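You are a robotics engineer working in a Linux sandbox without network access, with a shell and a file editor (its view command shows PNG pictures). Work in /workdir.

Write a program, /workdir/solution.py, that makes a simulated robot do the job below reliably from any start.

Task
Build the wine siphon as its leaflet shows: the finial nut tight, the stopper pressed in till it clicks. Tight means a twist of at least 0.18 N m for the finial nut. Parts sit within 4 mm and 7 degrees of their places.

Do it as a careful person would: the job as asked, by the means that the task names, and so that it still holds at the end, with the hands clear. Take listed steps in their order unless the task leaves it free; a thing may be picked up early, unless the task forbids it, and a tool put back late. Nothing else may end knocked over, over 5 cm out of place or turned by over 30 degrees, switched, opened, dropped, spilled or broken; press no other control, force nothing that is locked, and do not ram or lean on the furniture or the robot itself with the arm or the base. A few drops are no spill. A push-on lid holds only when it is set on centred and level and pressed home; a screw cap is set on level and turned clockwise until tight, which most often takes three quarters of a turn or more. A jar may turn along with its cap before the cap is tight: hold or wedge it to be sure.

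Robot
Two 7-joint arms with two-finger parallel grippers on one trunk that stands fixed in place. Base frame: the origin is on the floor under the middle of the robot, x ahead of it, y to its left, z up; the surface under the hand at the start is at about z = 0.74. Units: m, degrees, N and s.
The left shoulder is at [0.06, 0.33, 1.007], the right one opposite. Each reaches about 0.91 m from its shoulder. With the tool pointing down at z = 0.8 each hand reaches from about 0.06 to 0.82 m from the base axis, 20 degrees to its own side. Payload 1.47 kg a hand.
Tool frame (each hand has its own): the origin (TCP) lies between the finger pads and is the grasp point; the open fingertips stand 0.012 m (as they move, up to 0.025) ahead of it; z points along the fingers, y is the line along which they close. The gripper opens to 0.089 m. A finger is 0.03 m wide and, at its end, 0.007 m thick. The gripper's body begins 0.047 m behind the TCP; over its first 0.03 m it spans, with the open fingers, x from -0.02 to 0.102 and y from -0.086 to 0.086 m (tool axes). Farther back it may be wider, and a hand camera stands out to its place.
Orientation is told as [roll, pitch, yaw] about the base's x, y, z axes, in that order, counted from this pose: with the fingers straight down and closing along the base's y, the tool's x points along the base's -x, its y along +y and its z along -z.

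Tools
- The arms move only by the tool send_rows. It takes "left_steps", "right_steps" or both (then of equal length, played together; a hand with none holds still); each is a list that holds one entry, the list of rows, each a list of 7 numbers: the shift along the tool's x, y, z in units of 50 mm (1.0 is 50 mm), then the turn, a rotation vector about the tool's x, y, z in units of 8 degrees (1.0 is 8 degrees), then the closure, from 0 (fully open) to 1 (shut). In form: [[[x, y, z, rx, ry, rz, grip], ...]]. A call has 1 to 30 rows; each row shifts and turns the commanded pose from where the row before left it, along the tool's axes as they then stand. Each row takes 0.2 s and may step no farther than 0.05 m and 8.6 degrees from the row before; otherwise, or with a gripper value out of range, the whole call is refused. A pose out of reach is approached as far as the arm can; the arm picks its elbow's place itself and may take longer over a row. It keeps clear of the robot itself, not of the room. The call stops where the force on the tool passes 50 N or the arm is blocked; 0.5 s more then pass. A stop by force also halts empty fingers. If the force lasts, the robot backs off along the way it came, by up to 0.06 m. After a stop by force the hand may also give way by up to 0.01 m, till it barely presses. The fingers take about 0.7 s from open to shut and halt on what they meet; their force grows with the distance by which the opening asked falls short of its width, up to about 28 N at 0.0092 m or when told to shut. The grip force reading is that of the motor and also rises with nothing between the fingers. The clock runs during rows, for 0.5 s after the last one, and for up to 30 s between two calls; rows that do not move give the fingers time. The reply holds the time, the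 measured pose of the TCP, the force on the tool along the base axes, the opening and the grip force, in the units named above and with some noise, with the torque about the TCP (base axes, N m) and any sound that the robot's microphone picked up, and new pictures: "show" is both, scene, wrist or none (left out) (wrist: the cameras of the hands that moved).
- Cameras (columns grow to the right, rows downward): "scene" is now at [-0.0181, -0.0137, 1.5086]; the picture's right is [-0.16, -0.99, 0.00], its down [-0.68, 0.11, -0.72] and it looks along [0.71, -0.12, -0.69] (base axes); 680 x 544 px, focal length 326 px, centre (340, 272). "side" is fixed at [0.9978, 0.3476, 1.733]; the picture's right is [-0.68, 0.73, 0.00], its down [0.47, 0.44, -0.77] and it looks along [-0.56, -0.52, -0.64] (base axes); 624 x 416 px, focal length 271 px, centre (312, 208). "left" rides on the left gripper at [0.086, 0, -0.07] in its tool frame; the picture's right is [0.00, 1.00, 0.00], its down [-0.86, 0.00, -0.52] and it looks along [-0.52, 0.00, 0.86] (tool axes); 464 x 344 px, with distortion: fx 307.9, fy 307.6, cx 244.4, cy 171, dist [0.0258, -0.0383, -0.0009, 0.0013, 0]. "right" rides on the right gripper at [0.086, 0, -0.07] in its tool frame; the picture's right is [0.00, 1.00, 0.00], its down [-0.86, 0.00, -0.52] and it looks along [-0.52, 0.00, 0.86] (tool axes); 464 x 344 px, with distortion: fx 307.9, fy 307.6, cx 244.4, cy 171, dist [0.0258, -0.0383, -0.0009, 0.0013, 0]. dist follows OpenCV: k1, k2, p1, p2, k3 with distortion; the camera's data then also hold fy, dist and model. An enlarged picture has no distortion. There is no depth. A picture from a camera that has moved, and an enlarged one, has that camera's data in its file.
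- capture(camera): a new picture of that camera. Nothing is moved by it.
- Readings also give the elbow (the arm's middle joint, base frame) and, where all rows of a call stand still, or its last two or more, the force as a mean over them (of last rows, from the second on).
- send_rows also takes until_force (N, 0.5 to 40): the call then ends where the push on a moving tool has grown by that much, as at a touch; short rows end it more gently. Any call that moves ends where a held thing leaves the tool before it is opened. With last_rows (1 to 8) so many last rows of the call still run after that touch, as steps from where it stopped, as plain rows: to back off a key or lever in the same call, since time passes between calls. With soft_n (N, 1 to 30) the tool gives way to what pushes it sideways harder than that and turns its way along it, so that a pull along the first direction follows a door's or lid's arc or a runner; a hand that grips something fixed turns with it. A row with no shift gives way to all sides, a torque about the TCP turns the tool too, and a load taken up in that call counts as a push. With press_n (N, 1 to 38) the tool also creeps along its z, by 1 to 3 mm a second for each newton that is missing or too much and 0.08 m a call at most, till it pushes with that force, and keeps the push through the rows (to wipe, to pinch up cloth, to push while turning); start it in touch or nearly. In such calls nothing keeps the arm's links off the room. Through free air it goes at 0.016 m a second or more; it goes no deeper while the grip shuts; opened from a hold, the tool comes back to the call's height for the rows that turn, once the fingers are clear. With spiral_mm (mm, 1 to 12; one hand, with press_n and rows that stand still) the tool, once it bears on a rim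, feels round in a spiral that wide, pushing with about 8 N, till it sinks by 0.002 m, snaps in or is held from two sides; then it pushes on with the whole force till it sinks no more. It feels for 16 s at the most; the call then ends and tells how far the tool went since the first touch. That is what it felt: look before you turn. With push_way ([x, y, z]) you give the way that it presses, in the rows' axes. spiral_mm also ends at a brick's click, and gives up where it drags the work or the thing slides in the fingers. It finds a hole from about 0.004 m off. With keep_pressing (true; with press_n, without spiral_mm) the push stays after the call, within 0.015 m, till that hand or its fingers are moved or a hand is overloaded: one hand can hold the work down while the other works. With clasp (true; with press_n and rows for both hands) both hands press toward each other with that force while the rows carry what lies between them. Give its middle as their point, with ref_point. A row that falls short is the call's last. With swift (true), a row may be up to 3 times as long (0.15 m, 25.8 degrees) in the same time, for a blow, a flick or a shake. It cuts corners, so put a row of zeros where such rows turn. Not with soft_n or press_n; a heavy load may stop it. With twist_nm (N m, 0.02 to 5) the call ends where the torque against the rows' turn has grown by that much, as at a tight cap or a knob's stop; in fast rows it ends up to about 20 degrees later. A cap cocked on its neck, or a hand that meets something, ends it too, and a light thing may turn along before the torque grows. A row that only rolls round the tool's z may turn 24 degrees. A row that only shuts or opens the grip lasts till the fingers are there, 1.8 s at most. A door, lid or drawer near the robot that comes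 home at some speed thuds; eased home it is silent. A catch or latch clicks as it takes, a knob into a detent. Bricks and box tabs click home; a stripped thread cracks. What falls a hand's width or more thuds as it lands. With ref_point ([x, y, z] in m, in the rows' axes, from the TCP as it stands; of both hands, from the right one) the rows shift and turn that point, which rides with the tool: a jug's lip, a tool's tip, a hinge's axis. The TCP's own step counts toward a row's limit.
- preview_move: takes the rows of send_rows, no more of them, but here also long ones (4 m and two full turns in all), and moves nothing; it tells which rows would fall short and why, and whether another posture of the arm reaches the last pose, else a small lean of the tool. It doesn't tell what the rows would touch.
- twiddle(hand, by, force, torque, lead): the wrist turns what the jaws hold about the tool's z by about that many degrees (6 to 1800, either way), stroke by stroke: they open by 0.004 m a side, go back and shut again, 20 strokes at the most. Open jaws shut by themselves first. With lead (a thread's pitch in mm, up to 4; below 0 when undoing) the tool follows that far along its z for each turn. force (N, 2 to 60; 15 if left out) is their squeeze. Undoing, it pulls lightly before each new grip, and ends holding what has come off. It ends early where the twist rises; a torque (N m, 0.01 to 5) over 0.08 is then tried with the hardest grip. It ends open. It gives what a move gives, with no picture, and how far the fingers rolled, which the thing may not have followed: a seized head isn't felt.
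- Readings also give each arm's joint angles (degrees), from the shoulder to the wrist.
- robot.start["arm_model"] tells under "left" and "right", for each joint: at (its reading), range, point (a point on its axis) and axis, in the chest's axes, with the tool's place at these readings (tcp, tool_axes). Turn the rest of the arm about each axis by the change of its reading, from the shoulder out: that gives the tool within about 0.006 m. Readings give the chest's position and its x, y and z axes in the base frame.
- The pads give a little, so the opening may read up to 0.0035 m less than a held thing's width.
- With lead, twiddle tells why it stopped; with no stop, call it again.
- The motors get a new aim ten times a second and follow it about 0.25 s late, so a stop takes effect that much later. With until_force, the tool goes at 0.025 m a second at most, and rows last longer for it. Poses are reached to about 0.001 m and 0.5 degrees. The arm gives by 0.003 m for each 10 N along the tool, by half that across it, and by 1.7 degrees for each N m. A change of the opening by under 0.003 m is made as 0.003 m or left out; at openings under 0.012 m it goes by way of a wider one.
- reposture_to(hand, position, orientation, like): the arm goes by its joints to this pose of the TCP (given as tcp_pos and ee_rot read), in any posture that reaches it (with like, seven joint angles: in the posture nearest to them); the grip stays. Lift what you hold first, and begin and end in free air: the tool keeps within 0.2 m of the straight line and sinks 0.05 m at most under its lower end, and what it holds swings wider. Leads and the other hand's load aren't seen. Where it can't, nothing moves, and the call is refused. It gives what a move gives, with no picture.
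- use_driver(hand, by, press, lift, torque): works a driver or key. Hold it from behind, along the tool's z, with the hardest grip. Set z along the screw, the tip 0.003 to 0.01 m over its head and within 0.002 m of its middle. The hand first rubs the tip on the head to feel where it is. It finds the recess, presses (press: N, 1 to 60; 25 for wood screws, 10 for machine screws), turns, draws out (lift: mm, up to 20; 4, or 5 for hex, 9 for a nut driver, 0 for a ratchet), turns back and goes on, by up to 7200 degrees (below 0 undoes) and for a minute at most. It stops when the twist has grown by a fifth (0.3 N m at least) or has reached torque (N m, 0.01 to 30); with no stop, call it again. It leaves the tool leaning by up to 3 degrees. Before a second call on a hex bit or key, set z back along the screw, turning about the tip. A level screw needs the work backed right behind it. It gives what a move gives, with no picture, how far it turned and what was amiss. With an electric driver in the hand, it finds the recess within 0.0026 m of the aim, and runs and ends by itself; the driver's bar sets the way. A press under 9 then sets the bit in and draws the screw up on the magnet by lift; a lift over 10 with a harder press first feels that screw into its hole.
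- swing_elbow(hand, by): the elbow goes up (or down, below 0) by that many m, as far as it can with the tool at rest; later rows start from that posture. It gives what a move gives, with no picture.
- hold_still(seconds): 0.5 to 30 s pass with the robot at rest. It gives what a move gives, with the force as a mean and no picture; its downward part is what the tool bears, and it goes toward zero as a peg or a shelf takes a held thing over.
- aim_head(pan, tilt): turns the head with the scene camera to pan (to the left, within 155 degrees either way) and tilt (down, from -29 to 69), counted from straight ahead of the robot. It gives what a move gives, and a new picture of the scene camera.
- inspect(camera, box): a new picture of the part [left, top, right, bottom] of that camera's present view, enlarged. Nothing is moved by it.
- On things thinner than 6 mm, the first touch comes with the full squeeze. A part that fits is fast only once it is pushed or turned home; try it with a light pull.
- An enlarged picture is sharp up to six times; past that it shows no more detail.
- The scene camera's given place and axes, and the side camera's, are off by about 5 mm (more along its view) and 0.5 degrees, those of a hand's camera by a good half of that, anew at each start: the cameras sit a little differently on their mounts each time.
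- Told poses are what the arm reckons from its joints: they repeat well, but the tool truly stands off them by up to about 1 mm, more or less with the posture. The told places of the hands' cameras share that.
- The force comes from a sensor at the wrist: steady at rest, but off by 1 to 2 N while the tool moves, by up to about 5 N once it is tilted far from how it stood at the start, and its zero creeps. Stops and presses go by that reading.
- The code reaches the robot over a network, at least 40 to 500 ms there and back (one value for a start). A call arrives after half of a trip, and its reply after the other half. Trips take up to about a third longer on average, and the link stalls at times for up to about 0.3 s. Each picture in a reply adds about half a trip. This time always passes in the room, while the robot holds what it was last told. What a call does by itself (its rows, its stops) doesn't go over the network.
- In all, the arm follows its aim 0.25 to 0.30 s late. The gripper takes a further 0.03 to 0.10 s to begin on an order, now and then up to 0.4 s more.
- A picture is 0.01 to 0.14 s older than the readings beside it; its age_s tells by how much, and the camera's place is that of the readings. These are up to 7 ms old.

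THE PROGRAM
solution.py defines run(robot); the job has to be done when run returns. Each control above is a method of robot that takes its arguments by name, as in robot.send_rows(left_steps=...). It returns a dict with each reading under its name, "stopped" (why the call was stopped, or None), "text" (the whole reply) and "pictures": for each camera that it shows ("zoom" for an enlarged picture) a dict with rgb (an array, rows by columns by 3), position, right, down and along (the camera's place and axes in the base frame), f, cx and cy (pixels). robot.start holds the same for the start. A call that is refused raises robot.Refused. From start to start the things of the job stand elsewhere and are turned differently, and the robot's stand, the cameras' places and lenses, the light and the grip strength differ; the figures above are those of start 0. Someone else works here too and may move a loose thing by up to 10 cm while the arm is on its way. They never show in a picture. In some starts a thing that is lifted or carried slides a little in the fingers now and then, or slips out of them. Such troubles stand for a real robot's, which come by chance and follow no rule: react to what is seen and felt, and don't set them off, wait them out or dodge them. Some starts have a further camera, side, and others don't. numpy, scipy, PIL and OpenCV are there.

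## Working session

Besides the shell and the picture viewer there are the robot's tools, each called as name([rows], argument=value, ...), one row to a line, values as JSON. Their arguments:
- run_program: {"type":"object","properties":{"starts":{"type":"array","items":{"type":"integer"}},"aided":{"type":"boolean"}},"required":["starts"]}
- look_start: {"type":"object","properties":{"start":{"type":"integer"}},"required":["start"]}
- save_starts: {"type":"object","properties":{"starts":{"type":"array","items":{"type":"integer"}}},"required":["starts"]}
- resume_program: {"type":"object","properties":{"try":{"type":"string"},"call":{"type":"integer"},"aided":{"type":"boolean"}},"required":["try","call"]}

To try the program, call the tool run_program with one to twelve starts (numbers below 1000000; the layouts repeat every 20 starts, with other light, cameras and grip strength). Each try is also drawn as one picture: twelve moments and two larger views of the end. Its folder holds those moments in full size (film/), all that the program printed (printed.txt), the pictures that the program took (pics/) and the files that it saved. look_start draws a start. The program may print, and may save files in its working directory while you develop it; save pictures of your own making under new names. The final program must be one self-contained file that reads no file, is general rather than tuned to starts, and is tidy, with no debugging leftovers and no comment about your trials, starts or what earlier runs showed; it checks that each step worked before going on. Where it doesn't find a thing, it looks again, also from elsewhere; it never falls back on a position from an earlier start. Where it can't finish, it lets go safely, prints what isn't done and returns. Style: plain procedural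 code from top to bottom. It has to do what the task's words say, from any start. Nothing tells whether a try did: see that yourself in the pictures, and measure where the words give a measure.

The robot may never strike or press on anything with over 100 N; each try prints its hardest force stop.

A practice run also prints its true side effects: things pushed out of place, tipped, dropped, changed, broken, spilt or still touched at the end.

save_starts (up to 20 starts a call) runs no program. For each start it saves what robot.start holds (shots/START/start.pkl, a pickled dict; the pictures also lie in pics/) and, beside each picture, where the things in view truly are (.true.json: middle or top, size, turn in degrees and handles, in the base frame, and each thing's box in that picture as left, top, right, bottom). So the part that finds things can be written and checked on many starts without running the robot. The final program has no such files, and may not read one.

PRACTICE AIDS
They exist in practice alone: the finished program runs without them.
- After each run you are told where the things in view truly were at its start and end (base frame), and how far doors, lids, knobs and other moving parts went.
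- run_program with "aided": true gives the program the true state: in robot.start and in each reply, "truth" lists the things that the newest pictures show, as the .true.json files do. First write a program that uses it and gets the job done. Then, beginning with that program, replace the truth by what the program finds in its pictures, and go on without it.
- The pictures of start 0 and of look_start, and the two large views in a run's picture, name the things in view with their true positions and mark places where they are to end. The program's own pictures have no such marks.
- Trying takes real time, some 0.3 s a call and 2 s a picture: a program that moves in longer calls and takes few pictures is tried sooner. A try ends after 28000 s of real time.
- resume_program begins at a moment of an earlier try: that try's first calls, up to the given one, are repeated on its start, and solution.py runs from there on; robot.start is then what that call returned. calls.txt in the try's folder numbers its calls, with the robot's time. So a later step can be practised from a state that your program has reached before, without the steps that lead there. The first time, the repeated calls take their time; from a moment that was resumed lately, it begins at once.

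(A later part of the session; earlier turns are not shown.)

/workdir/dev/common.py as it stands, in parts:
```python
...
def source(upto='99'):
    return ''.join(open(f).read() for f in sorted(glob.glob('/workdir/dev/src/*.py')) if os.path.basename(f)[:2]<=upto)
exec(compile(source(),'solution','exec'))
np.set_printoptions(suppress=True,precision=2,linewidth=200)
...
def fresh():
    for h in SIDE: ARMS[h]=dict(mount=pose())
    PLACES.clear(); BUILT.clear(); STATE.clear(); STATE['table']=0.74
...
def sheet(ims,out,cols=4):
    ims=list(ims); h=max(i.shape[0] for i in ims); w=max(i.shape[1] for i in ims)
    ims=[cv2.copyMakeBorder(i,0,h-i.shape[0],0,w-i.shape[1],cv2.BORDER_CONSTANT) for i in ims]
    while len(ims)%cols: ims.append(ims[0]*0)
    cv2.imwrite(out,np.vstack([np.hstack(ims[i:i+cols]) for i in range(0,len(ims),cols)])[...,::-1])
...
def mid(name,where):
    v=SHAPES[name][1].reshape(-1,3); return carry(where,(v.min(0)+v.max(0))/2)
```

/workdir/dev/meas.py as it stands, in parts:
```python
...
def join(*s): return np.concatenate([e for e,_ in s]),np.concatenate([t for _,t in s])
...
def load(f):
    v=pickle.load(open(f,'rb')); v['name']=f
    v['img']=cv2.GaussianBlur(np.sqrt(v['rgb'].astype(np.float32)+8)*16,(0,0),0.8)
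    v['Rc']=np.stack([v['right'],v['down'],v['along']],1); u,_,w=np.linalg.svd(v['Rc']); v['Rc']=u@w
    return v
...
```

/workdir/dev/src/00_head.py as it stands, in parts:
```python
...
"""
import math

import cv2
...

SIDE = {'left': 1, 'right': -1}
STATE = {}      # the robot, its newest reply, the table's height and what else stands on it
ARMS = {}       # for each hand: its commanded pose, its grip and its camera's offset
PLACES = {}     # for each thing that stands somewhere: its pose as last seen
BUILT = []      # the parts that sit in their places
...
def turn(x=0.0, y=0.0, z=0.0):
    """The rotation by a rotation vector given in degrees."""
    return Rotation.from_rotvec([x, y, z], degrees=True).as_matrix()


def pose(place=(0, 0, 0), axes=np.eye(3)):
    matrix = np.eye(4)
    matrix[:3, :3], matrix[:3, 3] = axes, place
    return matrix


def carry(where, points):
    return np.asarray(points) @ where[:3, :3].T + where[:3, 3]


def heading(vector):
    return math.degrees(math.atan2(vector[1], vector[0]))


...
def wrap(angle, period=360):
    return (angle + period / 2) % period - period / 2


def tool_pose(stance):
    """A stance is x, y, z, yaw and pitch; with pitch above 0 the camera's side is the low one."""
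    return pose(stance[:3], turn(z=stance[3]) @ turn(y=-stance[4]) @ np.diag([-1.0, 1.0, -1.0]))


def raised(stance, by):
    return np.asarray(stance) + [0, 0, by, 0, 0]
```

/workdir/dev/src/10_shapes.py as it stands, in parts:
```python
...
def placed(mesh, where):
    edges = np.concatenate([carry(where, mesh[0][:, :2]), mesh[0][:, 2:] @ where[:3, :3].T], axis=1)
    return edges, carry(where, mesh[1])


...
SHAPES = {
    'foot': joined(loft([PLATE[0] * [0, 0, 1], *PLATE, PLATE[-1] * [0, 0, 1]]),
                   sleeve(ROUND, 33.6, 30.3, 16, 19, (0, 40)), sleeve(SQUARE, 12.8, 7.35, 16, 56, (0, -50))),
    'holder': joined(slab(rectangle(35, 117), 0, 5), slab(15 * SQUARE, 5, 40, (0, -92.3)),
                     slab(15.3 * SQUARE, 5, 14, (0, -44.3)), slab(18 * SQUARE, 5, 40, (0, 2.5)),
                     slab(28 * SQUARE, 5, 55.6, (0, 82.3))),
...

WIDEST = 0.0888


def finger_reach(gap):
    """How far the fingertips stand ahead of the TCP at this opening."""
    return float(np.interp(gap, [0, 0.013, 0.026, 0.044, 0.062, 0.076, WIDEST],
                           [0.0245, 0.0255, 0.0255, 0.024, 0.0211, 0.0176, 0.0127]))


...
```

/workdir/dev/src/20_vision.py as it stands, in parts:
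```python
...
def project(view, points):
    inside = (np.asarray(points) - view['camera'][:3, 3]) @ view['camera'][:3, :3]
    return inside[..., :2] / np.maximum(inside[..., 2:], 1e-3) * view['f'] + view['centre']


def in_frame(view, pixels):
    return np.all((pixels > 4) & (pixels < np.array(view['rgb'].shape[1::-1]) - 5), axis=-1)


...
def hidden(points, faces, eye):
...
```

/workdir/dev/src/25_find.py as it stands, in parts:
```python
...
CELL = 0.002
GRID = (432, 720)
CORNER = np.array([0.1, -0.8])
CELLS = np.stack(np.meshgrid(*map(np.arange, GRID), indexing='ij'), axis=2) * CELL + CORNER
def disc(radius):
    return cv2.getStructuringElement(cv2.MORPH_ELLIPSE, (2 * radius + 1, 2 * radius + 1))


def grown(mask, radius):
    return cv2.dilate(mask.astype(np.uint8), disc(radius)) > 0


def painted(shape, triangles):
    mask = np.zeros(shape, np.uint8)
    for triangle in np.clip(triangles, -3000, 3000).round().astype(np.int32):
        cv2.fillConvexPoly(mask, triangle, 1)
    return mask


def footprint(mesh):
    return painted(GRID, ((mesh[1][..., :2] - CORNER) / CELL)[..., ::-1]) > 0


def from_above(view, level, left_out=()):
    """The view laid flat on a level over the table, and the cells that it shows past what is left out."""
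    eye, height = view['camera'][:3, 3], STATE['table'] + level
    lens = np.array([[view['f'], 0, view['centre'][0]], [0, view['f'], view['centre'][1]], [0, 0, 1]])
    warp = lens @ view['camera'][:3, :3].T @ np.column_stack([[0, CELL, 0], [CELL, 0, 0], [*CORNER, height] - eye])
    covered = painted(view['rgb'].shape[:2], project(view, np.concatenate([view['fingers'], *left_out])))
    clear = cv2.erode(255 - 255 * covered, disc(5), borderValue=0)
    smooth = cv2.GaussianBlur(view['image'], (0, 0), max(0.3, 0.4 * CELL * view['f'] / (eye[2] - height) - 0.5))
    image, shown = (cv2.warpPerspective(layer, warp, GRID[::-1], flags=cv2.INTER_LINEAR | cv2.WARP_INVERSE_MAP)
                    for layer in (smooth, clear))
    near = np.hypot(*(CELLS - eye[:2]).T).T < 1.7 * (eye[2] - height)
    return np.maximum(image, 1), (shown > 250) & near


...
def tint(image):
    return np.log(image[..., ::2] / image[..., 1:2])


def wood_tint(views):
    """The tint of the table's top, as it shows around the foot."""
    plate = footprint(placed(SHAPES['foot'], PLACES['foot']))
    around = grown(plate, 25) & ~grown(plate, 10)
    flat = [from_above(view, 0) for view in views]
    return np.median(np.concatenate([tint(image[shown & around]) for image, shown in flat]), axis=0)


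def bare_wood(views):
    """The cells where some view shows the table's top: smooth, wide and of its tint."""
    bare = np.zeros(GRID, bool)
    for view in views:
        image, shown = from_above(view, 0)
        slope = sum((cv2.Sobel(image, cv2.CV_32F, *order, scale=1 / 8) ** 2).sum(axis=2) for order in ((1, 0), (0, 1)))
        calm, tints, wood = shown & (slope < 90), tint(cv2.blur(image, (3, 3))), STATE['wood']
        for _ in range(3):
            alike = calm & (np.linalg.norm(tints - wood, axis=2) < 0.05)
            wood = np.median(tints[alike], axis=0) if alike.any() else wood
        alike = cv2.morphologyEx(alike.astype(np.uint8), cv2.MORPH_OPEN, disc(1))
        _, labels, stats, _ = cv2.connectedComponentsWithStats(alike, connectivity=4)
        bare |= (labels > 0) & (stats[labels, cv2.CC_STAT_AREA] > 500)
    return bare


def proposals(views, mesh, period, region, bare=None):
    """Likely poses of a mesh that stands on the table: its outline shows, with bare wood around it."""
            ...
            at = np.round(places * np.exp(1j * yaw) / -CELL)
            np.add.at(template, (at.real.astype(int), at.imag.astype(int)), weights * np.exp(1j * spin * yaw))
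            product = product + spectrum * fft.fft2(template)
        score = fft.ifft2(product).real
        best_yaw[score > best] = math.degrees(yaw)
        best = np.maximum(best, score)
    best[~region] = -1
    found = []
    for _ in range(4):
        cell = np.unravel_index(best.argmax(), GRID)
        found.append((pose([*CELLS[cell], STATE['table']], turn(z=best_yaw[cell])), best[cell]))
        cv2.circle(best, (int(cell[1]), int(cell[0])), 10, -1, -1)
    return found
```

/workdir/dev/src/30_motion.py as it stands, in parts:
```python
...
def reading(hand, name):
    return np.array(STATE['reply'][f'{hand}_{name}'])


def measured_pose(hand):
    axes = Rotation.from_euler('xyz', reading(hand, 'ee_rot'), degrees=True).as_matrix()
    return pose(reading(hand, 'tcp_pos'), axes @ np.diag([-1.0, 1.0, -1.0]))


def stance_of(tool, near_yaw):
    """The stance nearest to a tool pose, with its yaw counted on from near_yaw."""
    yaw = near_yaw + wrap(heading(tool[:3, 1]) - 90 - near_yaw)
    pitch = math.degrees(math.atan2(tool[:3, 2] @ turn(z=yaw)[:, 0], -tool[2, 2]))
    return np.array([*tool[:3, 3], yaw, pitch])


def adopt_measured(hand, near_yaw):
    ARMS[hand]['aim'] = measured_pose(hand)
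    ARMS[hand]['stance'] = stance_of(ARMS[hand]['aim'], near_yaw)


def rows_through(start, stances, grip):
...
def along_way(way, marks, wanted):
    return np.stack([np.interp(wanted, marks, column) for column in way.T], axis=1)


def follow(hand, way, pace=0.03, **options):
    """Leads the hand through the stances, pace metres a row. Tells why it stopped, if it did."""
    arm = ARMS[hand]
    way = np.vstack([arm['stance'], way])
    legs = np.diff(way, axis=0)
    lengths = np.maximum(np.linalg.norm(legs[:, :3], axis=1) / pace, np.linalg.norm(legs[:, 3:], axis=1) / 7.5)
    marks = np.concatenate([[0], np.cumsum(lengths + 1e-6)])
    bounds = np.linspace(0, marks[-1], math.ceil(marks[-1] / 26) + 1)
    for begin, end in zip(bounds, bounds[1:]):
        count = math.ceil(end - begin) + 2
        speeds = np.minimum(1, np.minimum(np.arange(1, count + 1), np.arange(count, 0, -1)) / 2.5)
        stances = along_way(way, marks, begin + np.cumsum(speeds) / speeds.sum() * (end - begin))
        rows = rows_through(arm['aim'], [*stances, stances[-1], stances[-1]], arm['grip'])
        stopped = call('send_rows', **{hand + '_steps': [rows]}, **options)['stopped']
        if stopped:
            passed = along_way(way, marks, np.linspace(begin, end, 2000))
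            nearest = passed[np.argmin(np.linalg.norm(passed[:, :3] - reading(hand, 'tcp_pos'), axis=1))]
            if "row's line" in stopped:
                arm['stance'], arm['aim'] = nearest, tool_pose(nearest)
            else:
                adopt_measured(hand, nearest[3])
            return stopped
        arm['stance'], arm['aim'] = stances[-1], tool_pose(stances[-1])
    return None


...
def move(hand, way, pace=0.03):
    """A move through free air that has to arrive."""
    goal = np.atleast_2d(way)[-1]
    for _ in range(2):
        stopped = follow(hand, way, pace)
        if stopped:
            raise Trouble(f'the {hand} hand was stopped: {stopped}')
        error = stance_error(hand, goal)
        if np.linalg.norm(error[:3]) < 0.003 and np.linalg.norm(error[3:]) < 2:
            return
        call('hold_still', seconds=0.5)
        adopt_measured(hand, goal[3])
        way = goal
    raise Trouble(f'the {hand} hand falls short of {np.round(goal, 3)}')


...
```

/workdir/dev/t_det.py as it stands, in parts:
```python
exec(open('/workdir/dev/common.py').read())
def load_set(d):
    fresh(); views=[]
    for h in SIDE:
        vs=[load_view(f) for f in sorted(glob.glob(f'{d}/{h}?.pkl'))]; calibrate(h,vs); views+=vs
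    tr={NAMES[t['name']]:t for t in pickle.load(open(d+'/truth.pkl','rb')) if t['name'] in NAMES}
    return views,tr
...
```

```bash
cd /workdir/dev; python3 - <<'E'
s=open('src/25_find.py').read()
s=s.replace("        found.append((pose([*CELLS[cell], STATE['table']], turn(z=best_yaw[cell])), best[cell]))","        found.append((pose([*CELLS[cell], TABLE], turn(z=best_yaw[cell])), best[cell]))")
s=s.replace("STATE['table']","TABLE").replace("for _ in range(4):\n        cell","for _ in range(3):\n        cell")
s+='''def best_views(views, mesh, count=4):
    """The views that show most of the mesh from nearest."""
    points = mesh[0][:, 0]
    merits = []
    for view in views:
        eye = view['camera'][:3, 3]
        shown = (in_frame(view, project(view, points)) & ~hidden(points, view['fingers'], eye)).mean()
        merits.append((shown > 0.4) * shown ** 2 / np.linalg.norm(points.mean(axis=0) - eye))
    return [views[k] for k in np.argsort(merits)[::-1][:count] if merits[k] > 0]


def colour_miss(views, name, mesh):
    """How far the colour inside the mesh's outline lies outside of what the part shows."""
    if name not in TINTS:
        return 0
    misses = []
    for view in views:
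        inside, fingers = (painted(view['rgb'].shape[:2], project(view, faces)) for faces in (mesh[1], view['fingers']))
        if (inside > fingers).any():
            shade = np.median(tint(view['image'][inside > fingers]), axis=0) - STATE['wood']
            misses.append(np.linalg.norm(shade - TINTS[name][:2]) - TINTS[name][2])
    return max(0, min(misses, default=0))


def scenery(*without):
    return [placed(SHAPES[name], where) for name, where in PLACES.items() if name not in without]


def find(name, views, region=True, moving=()):
    """Searches the views for a thing on the table, in each way that it can rest. Gives its pose or None."""
    others = scenery(name, *moving)
    region = np.broadcast_to(region, GRID) & ~grown(sum(map(footprint, others), np.zeros(GRID)), 2)
    bare = bare_wood(views) if 'wood' in STATE else None
    results = []
    for rest in RESTS.get(name, [pose()]):
        shape = placed(SHAPES[name], rest)
        period = PERIODS.get(name, 0) if abs(rest[2, 2]) > 0.9 else 360
        for guess, score in proposals(views, shape, period, region, bare):
            for flip in range(0, max(period, 1), 180):
                start = guess @ pose(axes=turn(z=flip))
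                near = best_views(views, placed(shape, start))
                spread = (3, 3, 1, 0, 0, (period > 0) * 0.3 / abs(shape[1][..., :2]).max())
                where, share = fit(near, shape, start, spread, [mesh[1] for mesh in others])
                share -= 2 * colour_miss(near, name, placed(shape, where))
                results.append((share + score, share, where @ rest))
    _, share, where = max(results, key=lambda result: result[0])
    note('find', name, [np.round(r[:2], 2).tolist() for r in sorted(results, key=lambda r: -r[0])[:3]], where[:3, 3].round(4))
    return where if share > 0.3 else None


# ---------------------------------------------------------------- what stands in the way

def foreign_heights(views):
    """Heights for all on the table that is no part of the siphon. Wide things rise like leaflets."""
    bare = bare_wood(views)
    known = np.concatenate([mesh[1] for mesh in scenery()])
    shown, past = (np.any([from_above(view, 0, left_out)[1] for view in views], axis=0) for left_out in ((), [known]))
    front, left = np.percentile(CELLS[bare], [0.3, 99.7], axis=0)[[0, 1], [0, 1]]
    foreign = ~grown(bare, 1) & (past | ~shown) & (CELLS[..., 0] > front) & (CELLS[..., 1] < left)
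    foreign &= ~grown(sum(map(footprint, scenery())), 4)
    foreign = cv2.morphologyEx(foreign.astype(np.uint8), cv2.MORPH_OPEN, disc(4))
    depth = np.zeros(GRID, np.float32)
    for row in range(1, GRID[0]):
        depth[row] = (depth[row - 1] + CELL) * ((foreign[row] > 0) | (depth[row - 1] > 0.04))
    table = grown(bare, 1) & (depth == 0)
    return np.where(depth > 0, np.clip(2.7 * depth + 0.015, 0.055, 0.28), 0).astype(np.float32), table


def height_map(*without):
    """How high things stand over the table: with a narrow, a middling and a wide margin around them."""
    heights = np.zeros(GRID, np.float32)
    faces = np.concatenate([mesh[1] for mesh in scenery(*without)])
    faces = faces[np.cross(faces[:, 1] - faces[:, 0], faces[:, 2] - faces[:, 0])[:, 2] > 0]
    for face in faces[np.argsort(faces[..., 2].max(axis=1))]:
        corners = ((face[:, :2] - CORNER) / CELL)[:, ::-1].round().astype(np.int32)
        cv2.fillConvexPoly(heights, corners, face[:, 2].max() - TABLE)
    return [cv2.dilate(np.maximum(heights, STATE['foreign']), disc(radius)) for radius in (1, 4, 10)]


def clearance(heights, points):
    cells = np.clip(((points[:, :2] - CORNER) / CELL).round().astype(int), 0, np.array(GRID) - 1)
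    return float((points[:, 2] - TABLE - heights[cells[:, 0], cells[:, 1]]).min())


def box_points(spacing, *limits):
    """Points on the faces of a box, and of its mirror image across the gap. Given in mm, kept in m."""
    axes = [np.linspace(low, high, math.ceil((high - low) / spacing) + 1) for low, high in limits]
    points = np.stack(np.meshgrid(*axes), axis=3).reshape(-1, 3)
    points = points[((points == points.min(axis=0)) | (points == points.max(axis=0))).any(axis=1)]
    return np.vstack([points, points * [1, -1, 1]]) / 1000


def hand_points(gap):
    """The fingers and the rest of the hand, as points in the tool's frame."""
    tip, inside = finger_reach(gap) * 1000, gap * 500
    fingers = [box_points(5, (-15.5, 15.5), (inside, inside + 7), (tip - 40, tip)),
               box_points(5, (-8, 8), (inside + 7, inside + 14), (-40, tip - 10))]
    body = [box_points(9, (-13, 13), (inside, inside + 42), (-65, tip - 48)),
            box_points(12, (-24, 34), (0, 54), (-110, -47)), box_points(12, (34, 110), (0, 20), (-100, -56)),
            box_points(14, (-58, 40), (0, 45), (-160, -84)), box_points(18, (-50, 50), (0, 50), (-290, -160))]
    return np.vstack(fingers), np.vstack(body)


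'''
open('src/25_find.py','w').write(s)

s=open('src/00_head.py').read()
s=s.replace('''SIDE = {'left': 1, 'right': -1}
STATE = {}      # the robot, its newest reply, the table's height and what else stands on it
ARMS = {}       # for each hand: its commanded pose, its grip and its camera's offset
''','''TABLE = 0.74
SIDE = {'left': 1, 'right': -1}
STATE = {}      # the robot, its newest reply, the table's tint and what else stands on it
ARMS = {}       # for each hand: its commanded pose, its grip, its camera's offset and what it holds
''')
open('src/00_head.py','w').write(s)

s=open('src/10_shapes.py').read()
s=s.replace('''
WIDEST = 0.0888
''','''

def lying(middle, height):
    """The pose of a part on its side, with that point of its axis at that height (mm)."""
    return pose([-middle / 1000, 0, height / 1000], turn(y=90))


RESTS = {'nut': [lying(19.7, 13.4), pose()]}
PERIODS = {'foot': 360, 'full holder': 360, 'holder': 360, 'arm': 360, 'leaf': 360, 'post': 90}
TINTS = {'dish': (0.08, -0.09, 0.2), 'nut': (0.07, -0.23, 0.1), 'leaf': (-0.15, -0.11, 0.1),
         'cup': (-0.03, 0, 0.08), 'cork': (-0.01, -0.03, 0.08)}

# In the leaflet's order: what a part goes into, where it enters, how deep it goes (mm), the push it may take (N).
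SEATS = {'dish': ('foot', (0, 40, 19), 3, 3), 'cup': ('dish', (0, 0, 14), 10, 3),
         'post': ('foot', (0, -50, 56), 40, 10), 'arm': ('post', (0, 0, 135), 34, 10),
         'leaf': ('post', (0, 0, 135), 22, 10), 'nut': ('post', (0, 0, 135), 0, 3),
         'cork': ('arm', (90, 0, 12), 8, 3), 'flask': ('cork', (0, 0, 18), 50, 6),
         'tube': ('flask', (0, 0, 154), 70, 6), 'stopper': ('tube', (0, 0, 82), 7.3, 6)}
SEAT_YAWS = {'arm': 90, 'leaf': -90}

# Where the pads take a part (x, z), how low they may come, its width there and the opening around it (mm).
GRIPS = {'dish': (0, 9.5, 5, 58, 76), 'cup': (0, 42, 28, 45, 66), 'post': (0, 92, 80, 14, 34),
         'arm': (35, 7, 2, 12, 32), 'leaf': (0, 8.5, 4.5, 24, 44), 'nut': (0, 19.7, 12, 27, 46),
         'cork': (0, 14, 10, 60, 78), 'flask': (0, 144, 132, 31, 52), 'tube': (0, 77, 71.5, 32, 48),
         'stopper': (0, 18, 11.5, 26, 40)}

WIDEST = 0.0888
''')
open('src/10_shapes.py','w').write(s)
s=open('common.py').read()
s=s.replace("exec(compile(source(),'solution','exec'))","def note(*a): print(*a)\nexec(compile(source(),'solution','exec'))")
open('common.py','w').write(s)
E
cat > t_fit.py <<'E'
__name__='x'; exec(open('/workdir/dev/t_det.py').read())
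ims=[]
def note(*a): pass
for d in sorted(glob.glob('/workdir/runs/01[234]_*')):
    views,tr=load_set(d); t=time.time(); out=[]
    for name in ['foot','full holder','cork','arm','cup','leaf','dish','nut']:
        w=find(name,views); n=name.split()[-1]
        if w is None: out.append(n+' NONE'); continue
        PLACES[name]=w
        if name=='foot': STATE['wood']=wood_tint(views)
        if n not in tr: continue
        e=(mid(n,w)-tr[n]['centre'])*1000
        if np.linalg.norm(e)>4: out.append(f"{n} "+','.join(f'{x:.0f}' for x in e))
    STATE['foreign'],free=foreign_heights(views); h=height_map()[0]
    im=cv2.applyColorMap((np.sqrt(h/0.28)*255).astype(np.uint8),cv2.COLORMAP_JET)[...,::-1].copy(); im[h<=0]=0; im[free&(h<=0)]=90
    ims.append(im[::-1,::-1][40:380,40:700])
    pickle.dump((dict(PLACES),STATE['foreign'],free),open(d+'/world.pkl','wb'))
    print(d[-2:],' | '.join(out),round(time.time()-t),flush=True)
sheet(ims,'/tmp/a.png',3)
E
python3 t_fit.py
```

```text
t0 dish 176,-397,1 21
21  20
22  20
23 dish 27,-606,1 20
24  21
25  21
26 dish 174,-183,1 23
27  21
28  20
29  21
30  22
```

View /tmp/a.png

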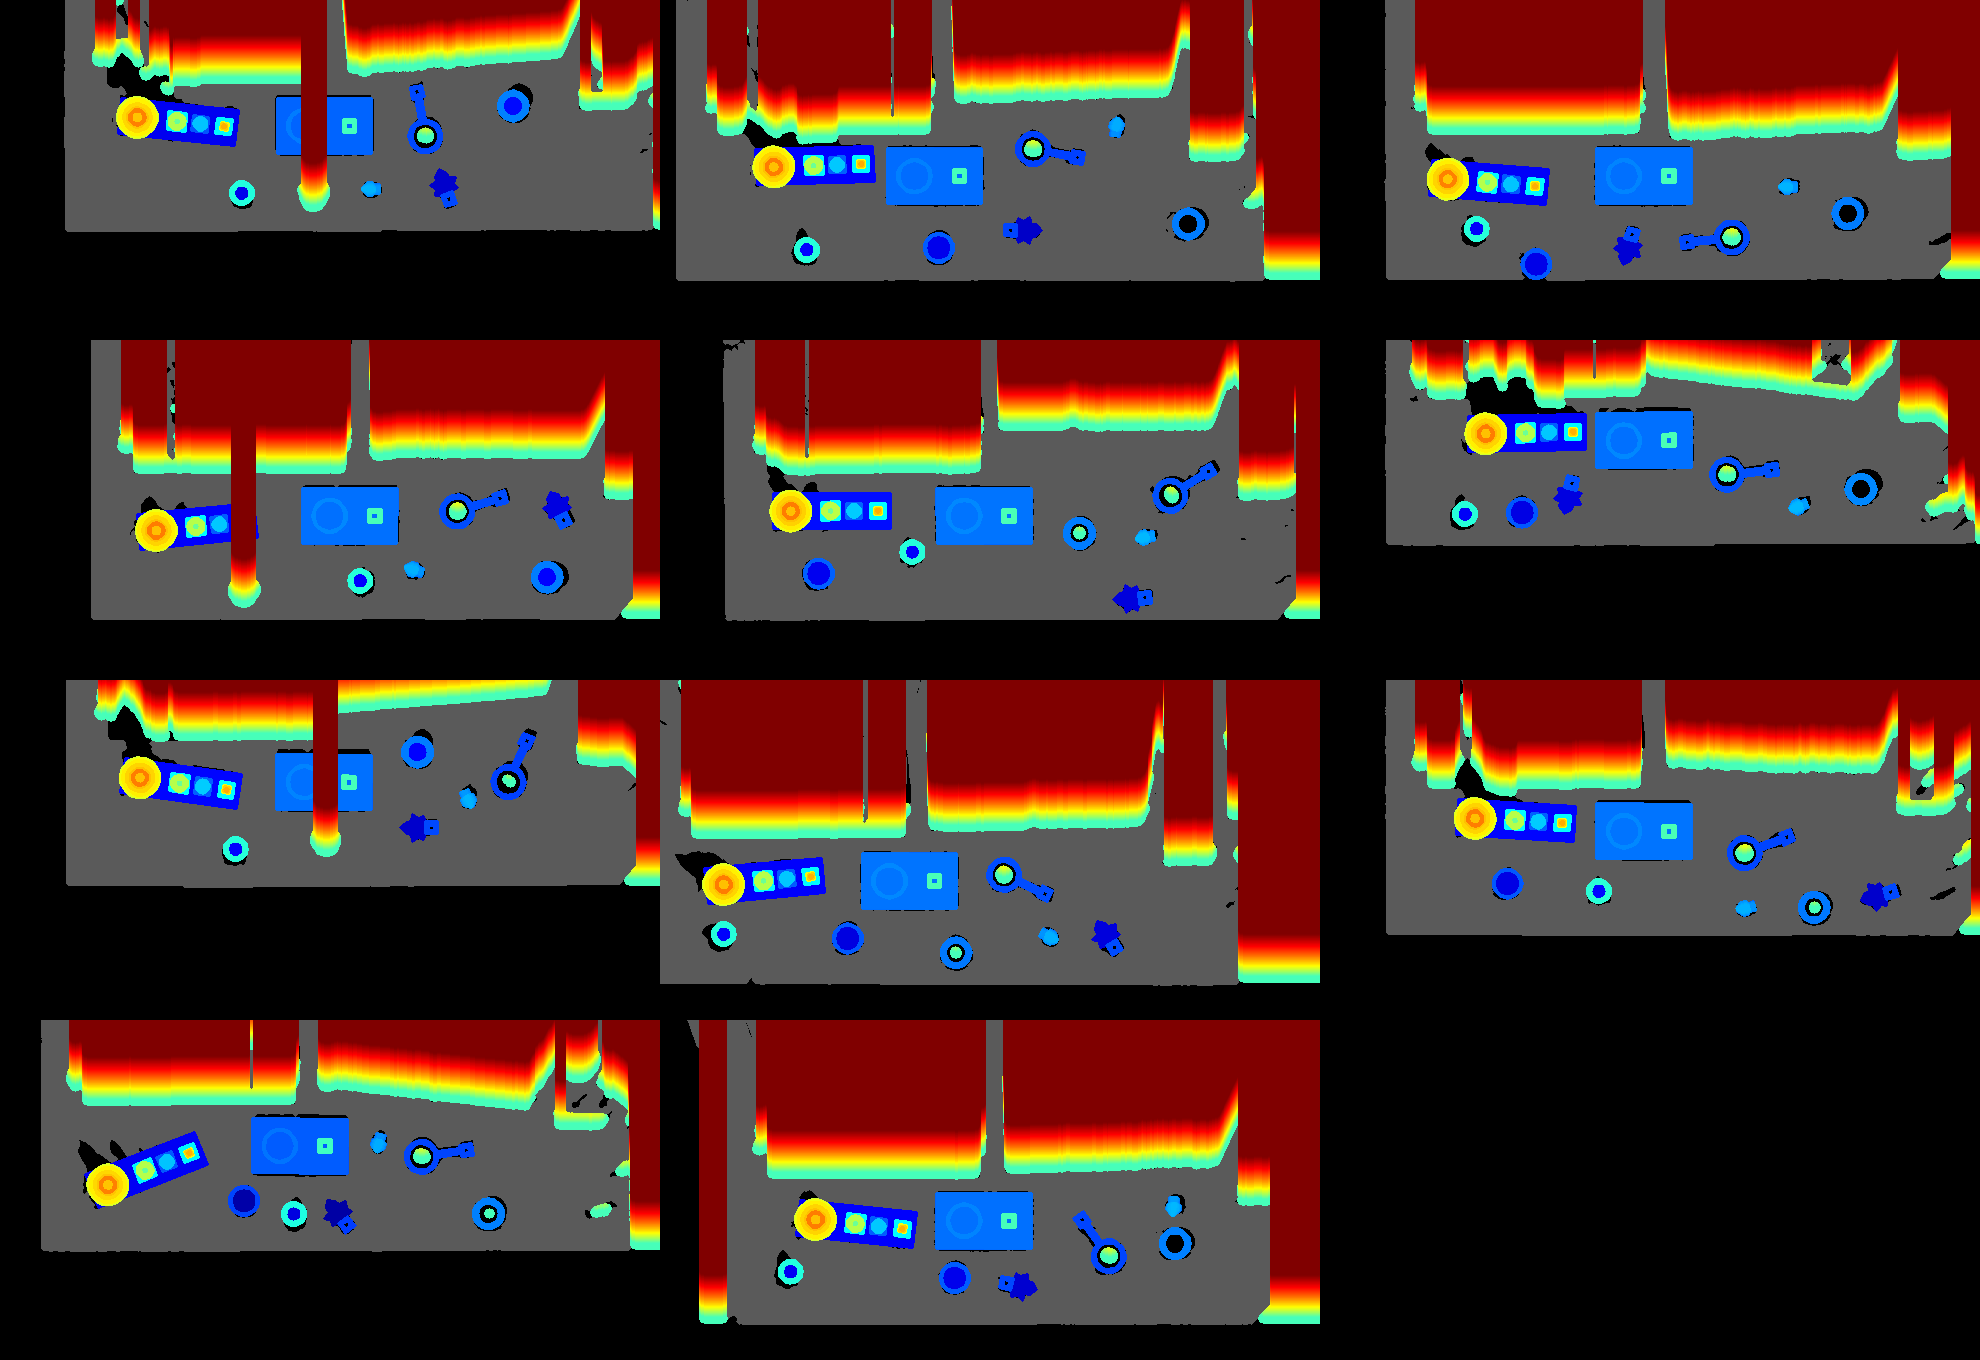

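```bash
cd /workdir/dev; python3 - <<'E'
s=open('src/25_find.py').read()
s=s.replace('''    return painted(GRID, ((mesh[1][..., :2] - CORNER) / CELL)[..., ::-1]) > 0
''','''    """The cells under a mesh, its holes included."""
    mask = painted(GRID, ((mesh[1][..., :2] - CORNER) / CELL)[..., ::-1])
    outlines, _ = cv2.findContours(mask, cv2.RETR_EXTERNAL, cv2.CHAIN_APPROX_SIMPLE)
    return cv2.drawContours(mask, outlines, -1, 1, -1) > 0
''')
a=s.index("    front, left = np.percentile"); b=s.index("def height_map")
s=s[:a]+'''    front = np.median(bare.argmax(axis=0)[bare.any(axis=0)]).astype(int)
    left = GRID[1] - np.median(bare[front:front + 150, ::-1].argmax(axis=1)).astype(int)
    foreign = (~grown(bare, 1) & (past | ~shown) & ~grown(sum(map(footprint, scenery())), 4)).astype(np.uint8)
    foreign[:front], foreign[:, left:] = 0, 0
    foreign = cv2.morphologyEx(foreign, cv2.MORPH_OPEN, disc(4))
    foreign = cv2.morphologyEx(foreign, cv2.MORPH_CLOSE, np.ones((1, 41)))
    wide = cv2.morphologyEx(foreign, cv2.MORPH_OPEN, np.ones((1, 91)))
    foreign |= np.maximum.accumulate(wide, axis=0)
    depth = np.zeros(GRID, np.float32)
    for row in range(1, GRID[0]):
        depth[row] = (depth[row - 1] + CELL) * foreign[row]
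    free = grown(bare | (sum(map(footprint, scenery())) > 0), 5) & (foreign == 0)
    return np.clip(2.7 * depth, 0.055, 0.28) * foreign, free


'''+s[b:]
s=s.replace('''Heights for all on the table that is no part of the siphon. Wide things rise like leaflets."""''','''Heights for all that is no part of the siphon, and the cells free of it. Deep things rise like leaflets."""''')
open('src/25_find.py','w').write(s)

s=open('src/30_motion.py').read()
s=s.replace('''def adopt_measured(hand, near_yaw):
    ARMS[hand]['aim'] = measured_pose(hand)
    ARMS[hand]['stance'] = stance_of(ARMS[hand]['aim'], near_yaw)
''','''def adopt_measured(hand):
    """Goes on from where the hand is. The last joint tells how far its yaw is wound."""
    tool = measured_pose(hand)
    wound = SIDE[hand] * (reading(hand, 'joint angles')[6] + 160)
    ARMS[hand]['aim'], ARMS[hand]['stance'] = tool, stance_of(tool, bearing(hand, tool[:3, 3]) + wound)
''')
s=s.replace("adopt_measured(hand, nearest[3])","adopt_measured(hand)").replace("adopt_measured(hand, goal[3])","adopt_measured(hand)")
s=s.replace('''def stance_of(''','''def shoulder(hand):
    return np.array([0.06, 0.33 * SIDE[hand], 1.007])


def bearing(hand, place):
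    return heading(np.asarray(place)[:3] - shoulder(hand))


def stance_of(''')
open('src/30_motion.py','w').write(s)
E
cat > src/40_plan.py <<'E'
# ---------------------------------------------------------------- planning

def strain(hand, stance):
    """0 for a stance well within the arm's range, 1 at its limit."""
    tool = tool_pose(stance)
    back = shoulder(hand) - carry(tool, [0, 0, -0.247])
    along = back @ tool[:3, 2]
    stretch = math.hypot(along, np.linalg.norm(back - along * tool[:3, 2]) - 0.076)
    wound = SIDE[hand] * (stance[3] - bearing(hand, stance))
    return max(0, (stretch - 0.56) / 0.075, (0.25 - math.hypot(*back[:2])) / 0.08, (abs(wound - 157) - 115) / 25)


def room(maps, stance, points):
    """How far the hand could sink from a stance before its fingers or its body came too near something."""
    tool = tool_pose(stance)
    return min(clearance(maps[0], carry(tool, points[0])), clearance(maps[1], carry(tool, points[1])) - 0.006)


def route(hand, start, goal, maps, points):
    """Stances from start to goal that keep the points over everything and the arm in range, or None."""
    def drawn_in(stance):
        reach = stance[:2] - shoulder(hand)[:2]
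        return np.array([*(shoulder(hand)[:2] + reach * 0.45 / np.linalg.norm(reach)), *stance[2:]])

    limit = max(1, strain(hand, start), strain(hand, goal)) + 0.1
    for corners in ([start, goal], [start, drawn_in(start), drawn_in(goal), goal]):
        way = np.vstack([np.linspace(a, b, math.ceil(max(abs(b - a) / [0.012, 0.012, 0.03, 5, 4])) + 2)
                         for a, b in zip(corners, corners[1:])])
        way[:, 2] += [max(0, 0.02 - clearance(maps[2], carry(tool_pose(stance), points))) for stance in way]
        way[:, 2] = np.minimum(np.maximum.accumulate(way[:, 2]), np.maximum.accumulate(way[::-1, 2])[::-1])
        if max(strain(hand, stance) for stance in way) <= limit:
            return np.vstack([way, goal])
    return None


def in_reach(hand, stances):
    """Asks the robot whether the hand can follow these stances from where it is."""
    way = np.vstack([ARMS[hand]['stance'], stances])
    marks = np.cumsum(np.r_[0, np.linalg.norm(np.diff(way, axis=0) / [1, 1, 1, 250, 100], axis=1) + 1e-6])
    rows = rows_through(ARMS[hand]['aim'], along_way(way, marks, np.linspace(0, marks[-1], 31)[1:]), ARMS[hand]['grip'])
    try:
        text = STATE['robot'].preview_move(**{hand + '_steps': [rows]})['text']
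    except STATE['robot'].Refused:
        return True
    if 'fall short' in text:
        note('preview', text[text.index('fall short'):][:200])
    return 'fall short' not in text


def grip_point(name):
    return np.array([GRIPS[name][0], 0, GRIPS[name][1]]) / 1000


def upright(where):
    return where[2, 2] > 0.7


def pad_spot(name, *holds):
    """The point of the tool that meets a part's grip point, with the pads' corners clear in each pose and pitch."""
    across, back = np.meshgrid(np.arange(-11, 11.1, 0.5), np.arange(0, 14, 0.25))
    merit = np.minimum(back, 0.35 * (15.5 - abs(across))) + 0.01 * back
    for where, pitch in holds:
        below = GRIPS[name][1] - GRIPS[name][2] if upright(where) else (carry(where, grip_point(name))[2] - TABLE) * 1000 - 2.5
        lean = math.radians(pitch)
        merit[15.5 * abs(math.sin(lean)) - across * math.sin(lean) + back * math.cos(lean) > below] = -1
    best = merit.argmax()
    spot = np.array([across.flat[best] / 1000, 0, finger_reach(GRIPS[name][3] / 1000) - back.flat[best] / 1000])
    return spot if merit.flat[best] > 1 else None


def stance_at(name, where, spot, yaw, pitch):
    return np.array([*(carry(where, grip_point(name)) - tool_pose([0, 0, 0, yaw, pitch])[:3, :3] @ spot), yaw, pitch])


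def facing(where):
    """The heading of a standing part's x axis, or of a lying part's bottom."""
    return heading(where[:3, 0] if upright(where) else -where[:3, 2])


def top_over_pads(name, where, stance):
    lowest = carry(tool_pose(stance), hand_points(GRIPS[name][3] / 1000)[0])[:, 2].min()
    return carry(where, SHAPES[name][1])[..., 2].max() - lowest


def options(name, where, goal, maps, pitches):
    """Ways to take a part where it is and to set it at goal, best first: hand, the two stances, the pads' spot."""
    points = hand_points(GRIPS[name][4] / 1000)
    step = {'arm': 180, 'leaf': 90, 'post': 90}.get(name, 15) if upright(where) else 180
    spins = np.arange(0, 360, PERIODS.get(name, 15) or 15) if upright(goal) else [0]
    found = []
    for hand, pitch in itertools.product(SIDE, pitches):
        costs = {}

        def cost(at, spot, yaw, lean, rise):
            wound = SIDE[hand] * (yaw - bearing(hand, at[:3, 3]))
            yaw += SIDE[hand] * (wrap(wound - 157) + 157 - wound)
            key = (at is goal, round(yaw), lean)
            if key not in costs:
                stance = stance_at(name, at, spot, yaw, lean)
                effort = max(strain(hand, stance), strain(hand, raised(stance, rise)))
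                fits = effort <= 1 and room(maps, stance, points) > 0
                tight = fits and clearance(maps[2], carry(tool_pose(stance), points[1])) < 0.015
                costs[key] = (effort ** 2 + 0.5 * tight + abs(wound_by(hand, stance) - 60) / 600 if fits else math.inf, stance)
            return costs[key]

        for offset in range(0, 360, step):
            end_pitch = pitch + (upright(goal) and not upright(where)) * (90 if offset else -90)
            spot = pad_spot(name, (where, pitch), (goal, end_pitch)) if abs(end_pitch) <= 56 else None
            if spot is None:
                continue
            first, grasp = cost(where, spot, facing(where) + offset, pitch, 0.07)
            for spin in spins if first < math.inf else ():
                second, release = cost(goal, spot, facing(goal) + offset + spin, end_pitch, SEATS[name][2] / 1000 + 0.03)
                total = first + second + abs(pitch) / 30 + abs(release[3] - grasp[3]) / 600
                if total < math.inf:
                    found.append((total, hand, grasp, release, spot))
    return [option[1:] for option in sorted(found, key=lambda option: option[0])]


E
python3 - <<'E'
s=open('/workdir/dev/src/40_plan.py').read()
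s=s.replace('''def strain(hand, stance):''','''def wound_by(hand, stance):
    return SIDE[hand] * (stance[3] - bearing(hand, stance))


def strain(hand, stance):''').replace("    wound = SIDE[hand] * (stance[3] - bearing(hand, stance))\n    return max(0, (stretch - 0.56) / 0.075, (0.25 - math.hypot(*back[:2])) / 0.08, (abs(wound - 157) - 115) / 25)","    return max(0, (stretch - 0.56) / 0.075, (0.25 - math.hypot(*back[:2])) / 0.08,\n               (abs(wound_by(hand, stance) - 157) - 115) / 25)")
open('/workdir/dev/src/40_plan.py','w').write(s)
s=open('/workdir/dev/src/00_head.py').read()
s=s.replace("import math\n","import itertools\nimport math\n")
open('/workdir/dev/src/00_head.py','w').write(s)
E
python3 t_fit.py
cat > t_plan.py <<'E'
exec(open('/workdir/dev/common.py').read())
def seat_of(name):
    parent,mouth,depth,_=SEATS[name]
    return pose(carry(PLACES[parent],np.array(mouth)/1000)-[0,0,depth/1000],turn(z=facing(PLACES['foot'])+SEAT_YAWS.get(name,0)))
for d in sorted(glob.glob('/workdir/runs/01[234]_*')):
    fresh(); P,STATE['foreign'],free=pickle.load(open(d+'/world.pkl','rb')); PLACES.update(P); h=PLACES['holder']=PLACES.pop('full holder')
    for n,a in IN_HOLDER.items(): PLACES[n]=h@a
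    out=[]; t=time.time()
    for name in SEATS:
        maps=height_map(name); w=PLACES[name]; goal=seat_of(name)
        if name=='nut':
            o=options(name,w,pose([*carry(w,grip_point(name))[:2],TABLE]),maps,(35,45,55,-35,-45,-55)); out.append('nutup '+(f'{o[0][0][0]}{o[0][1][4]:.0f}' if o else 'NONE')); w=pose([0.45,-0.2,TABLE])
        o=options(name,w,goal,maps,(0,) if name=='nut' else (0,12,-12,22,-22,32,-32)); k=None
        for k,(hand,g,r,spot) in enumerate(o):
            held=np.linalg.inv(tool_pose(g))@w; pts=np.vstack([*hand_points(GRIPS[name][4]/1000),carry(held,SHAPES[name][0][:,0])])
            way=route(hand,g,raised(r,SEATS[name][2]/1000+0.015),maps,pts)
            if way is not None: break
        else: k=None
        out.append(f'{name} '+(f'{hand[0]}{g[4]:.0f}:{g[3]:.0f}>{r[3]:.0f}'+(f'#{k}' if k else '') if k is not None else f'NONE{len(o)}')); PLACES[name]=goal
    print(d[-2:],' '.join(out),round(time.time()-t),flush=True)
E
python3 t_plan.py
```

```text
t0 dish -1,3,-3 40
21  39
22  39
23  38
24  34
25  21
26  20
27  18
28  19
29  21
30  20
t0 dish r0:-30>-30 cup r0:-30>-30 post r-22:-96>-90 arm r-22:-169>-270 leaf r0:-73>-180 nutup NONE nut r0:-45>-45 cork r0:-45>-45 flask l22:54>-0 tube l32:39>-0 stopper l22:84>-0 3
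21 dish l0:15>15 cup l0:45>30 post l0:92>90 arm r0:-101>-90 leaf l0:-1>-0 nutup NONE nut r0:-30>-30 cork r0:-75>-60 flask l0:47>30 tube l0:47>45 stopper l-22:107>60 4
22 dish l0:30>30 cup l0:45>30 post r0:-95>-90 arm r0:-264>-90 leaf r0:-107>0 nutup NONE nut NONE0 cork r0:-75>-75 flask l0:40>30 tube l12:40>0 stopper l0:70>30 4
23 dish l0:15>15 cup r0:-30>-30 post r0:-84>-90 arm r0:-73>-90 leaf r0:-65>-180 nutup NONE nut NONE0 cork r0:-90>-45 flask l12:36>-0 tube r12:6>-30 stopper r0:-69>-60 4
24 dish l0:45>30 cup l0:30>30 post r0:-90>-90 arm r0:-57>-90 leaf r0:-267>-90 nutup NONE nut NONE0 cork r0:-150>-135 flask l0:45>45 tube l12:30>0 stopper l0:75>75 4
25 dish r-12:-135>-135 cup l22:45>15 post r-22:-179>-180 arm r0:-84>-90 leaf r0:-194>-90 nutup NONE nut r0:-45>-45 cork r-12:-90>-135 flask l32:46>0 tube l-32:106>150 stopper l-32:106>135 3
26 dish r0:-30>-30 cup r12:-15>-15 post r-32:-98>-90 arm r0:-204>-270 leaf r0:-270>-90 nutup NONE nut r0:-45>-45 cork r-12:-120>-135 flask l32:52>-0 tube l-32:97>150 stopper l-32:82>135 4
27 dish l0:30>30 cup l12:45>45 post l0:95>90 arm r0:-115>-90 leaf r0:-57>-180 nutup NONE nut r0:-30>-30 cork r0:-15>-30 flask l0:65>60 tube l0:50>45 stopper l12:80>45 4
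28 dish l0:30>30 cup r0:-30>-30 post r-12:-93>-90 arm r0:-70>-90 leaf r0:-254>-90 nutup NONE nut r0:-45>-45 cork r0:-60>-45 flask l12:42>-0 tube l22:42>-0 stopper r-12:-108>-105 4
29 dish l0:30>30 cup r0:-30>-30 post l22:21>-0 arm r0:-81>-90 leaf r0:-52>-180 nutup NONE nut r0:-45>-45 cork r0:-60>-45 flask l22:51>15 tube l22:51>-0 stopper l-22:96>120 3
30 dish l0:15>15 cup l12:30>30 post r0:-96>-90 arm NONE0 leaf l0:-12>-0 nutup NONE nut NONE0 cork r0:-75>-45 flask l0:39>30 tube r0:-6>-15 stopper l0:69>30 4
```

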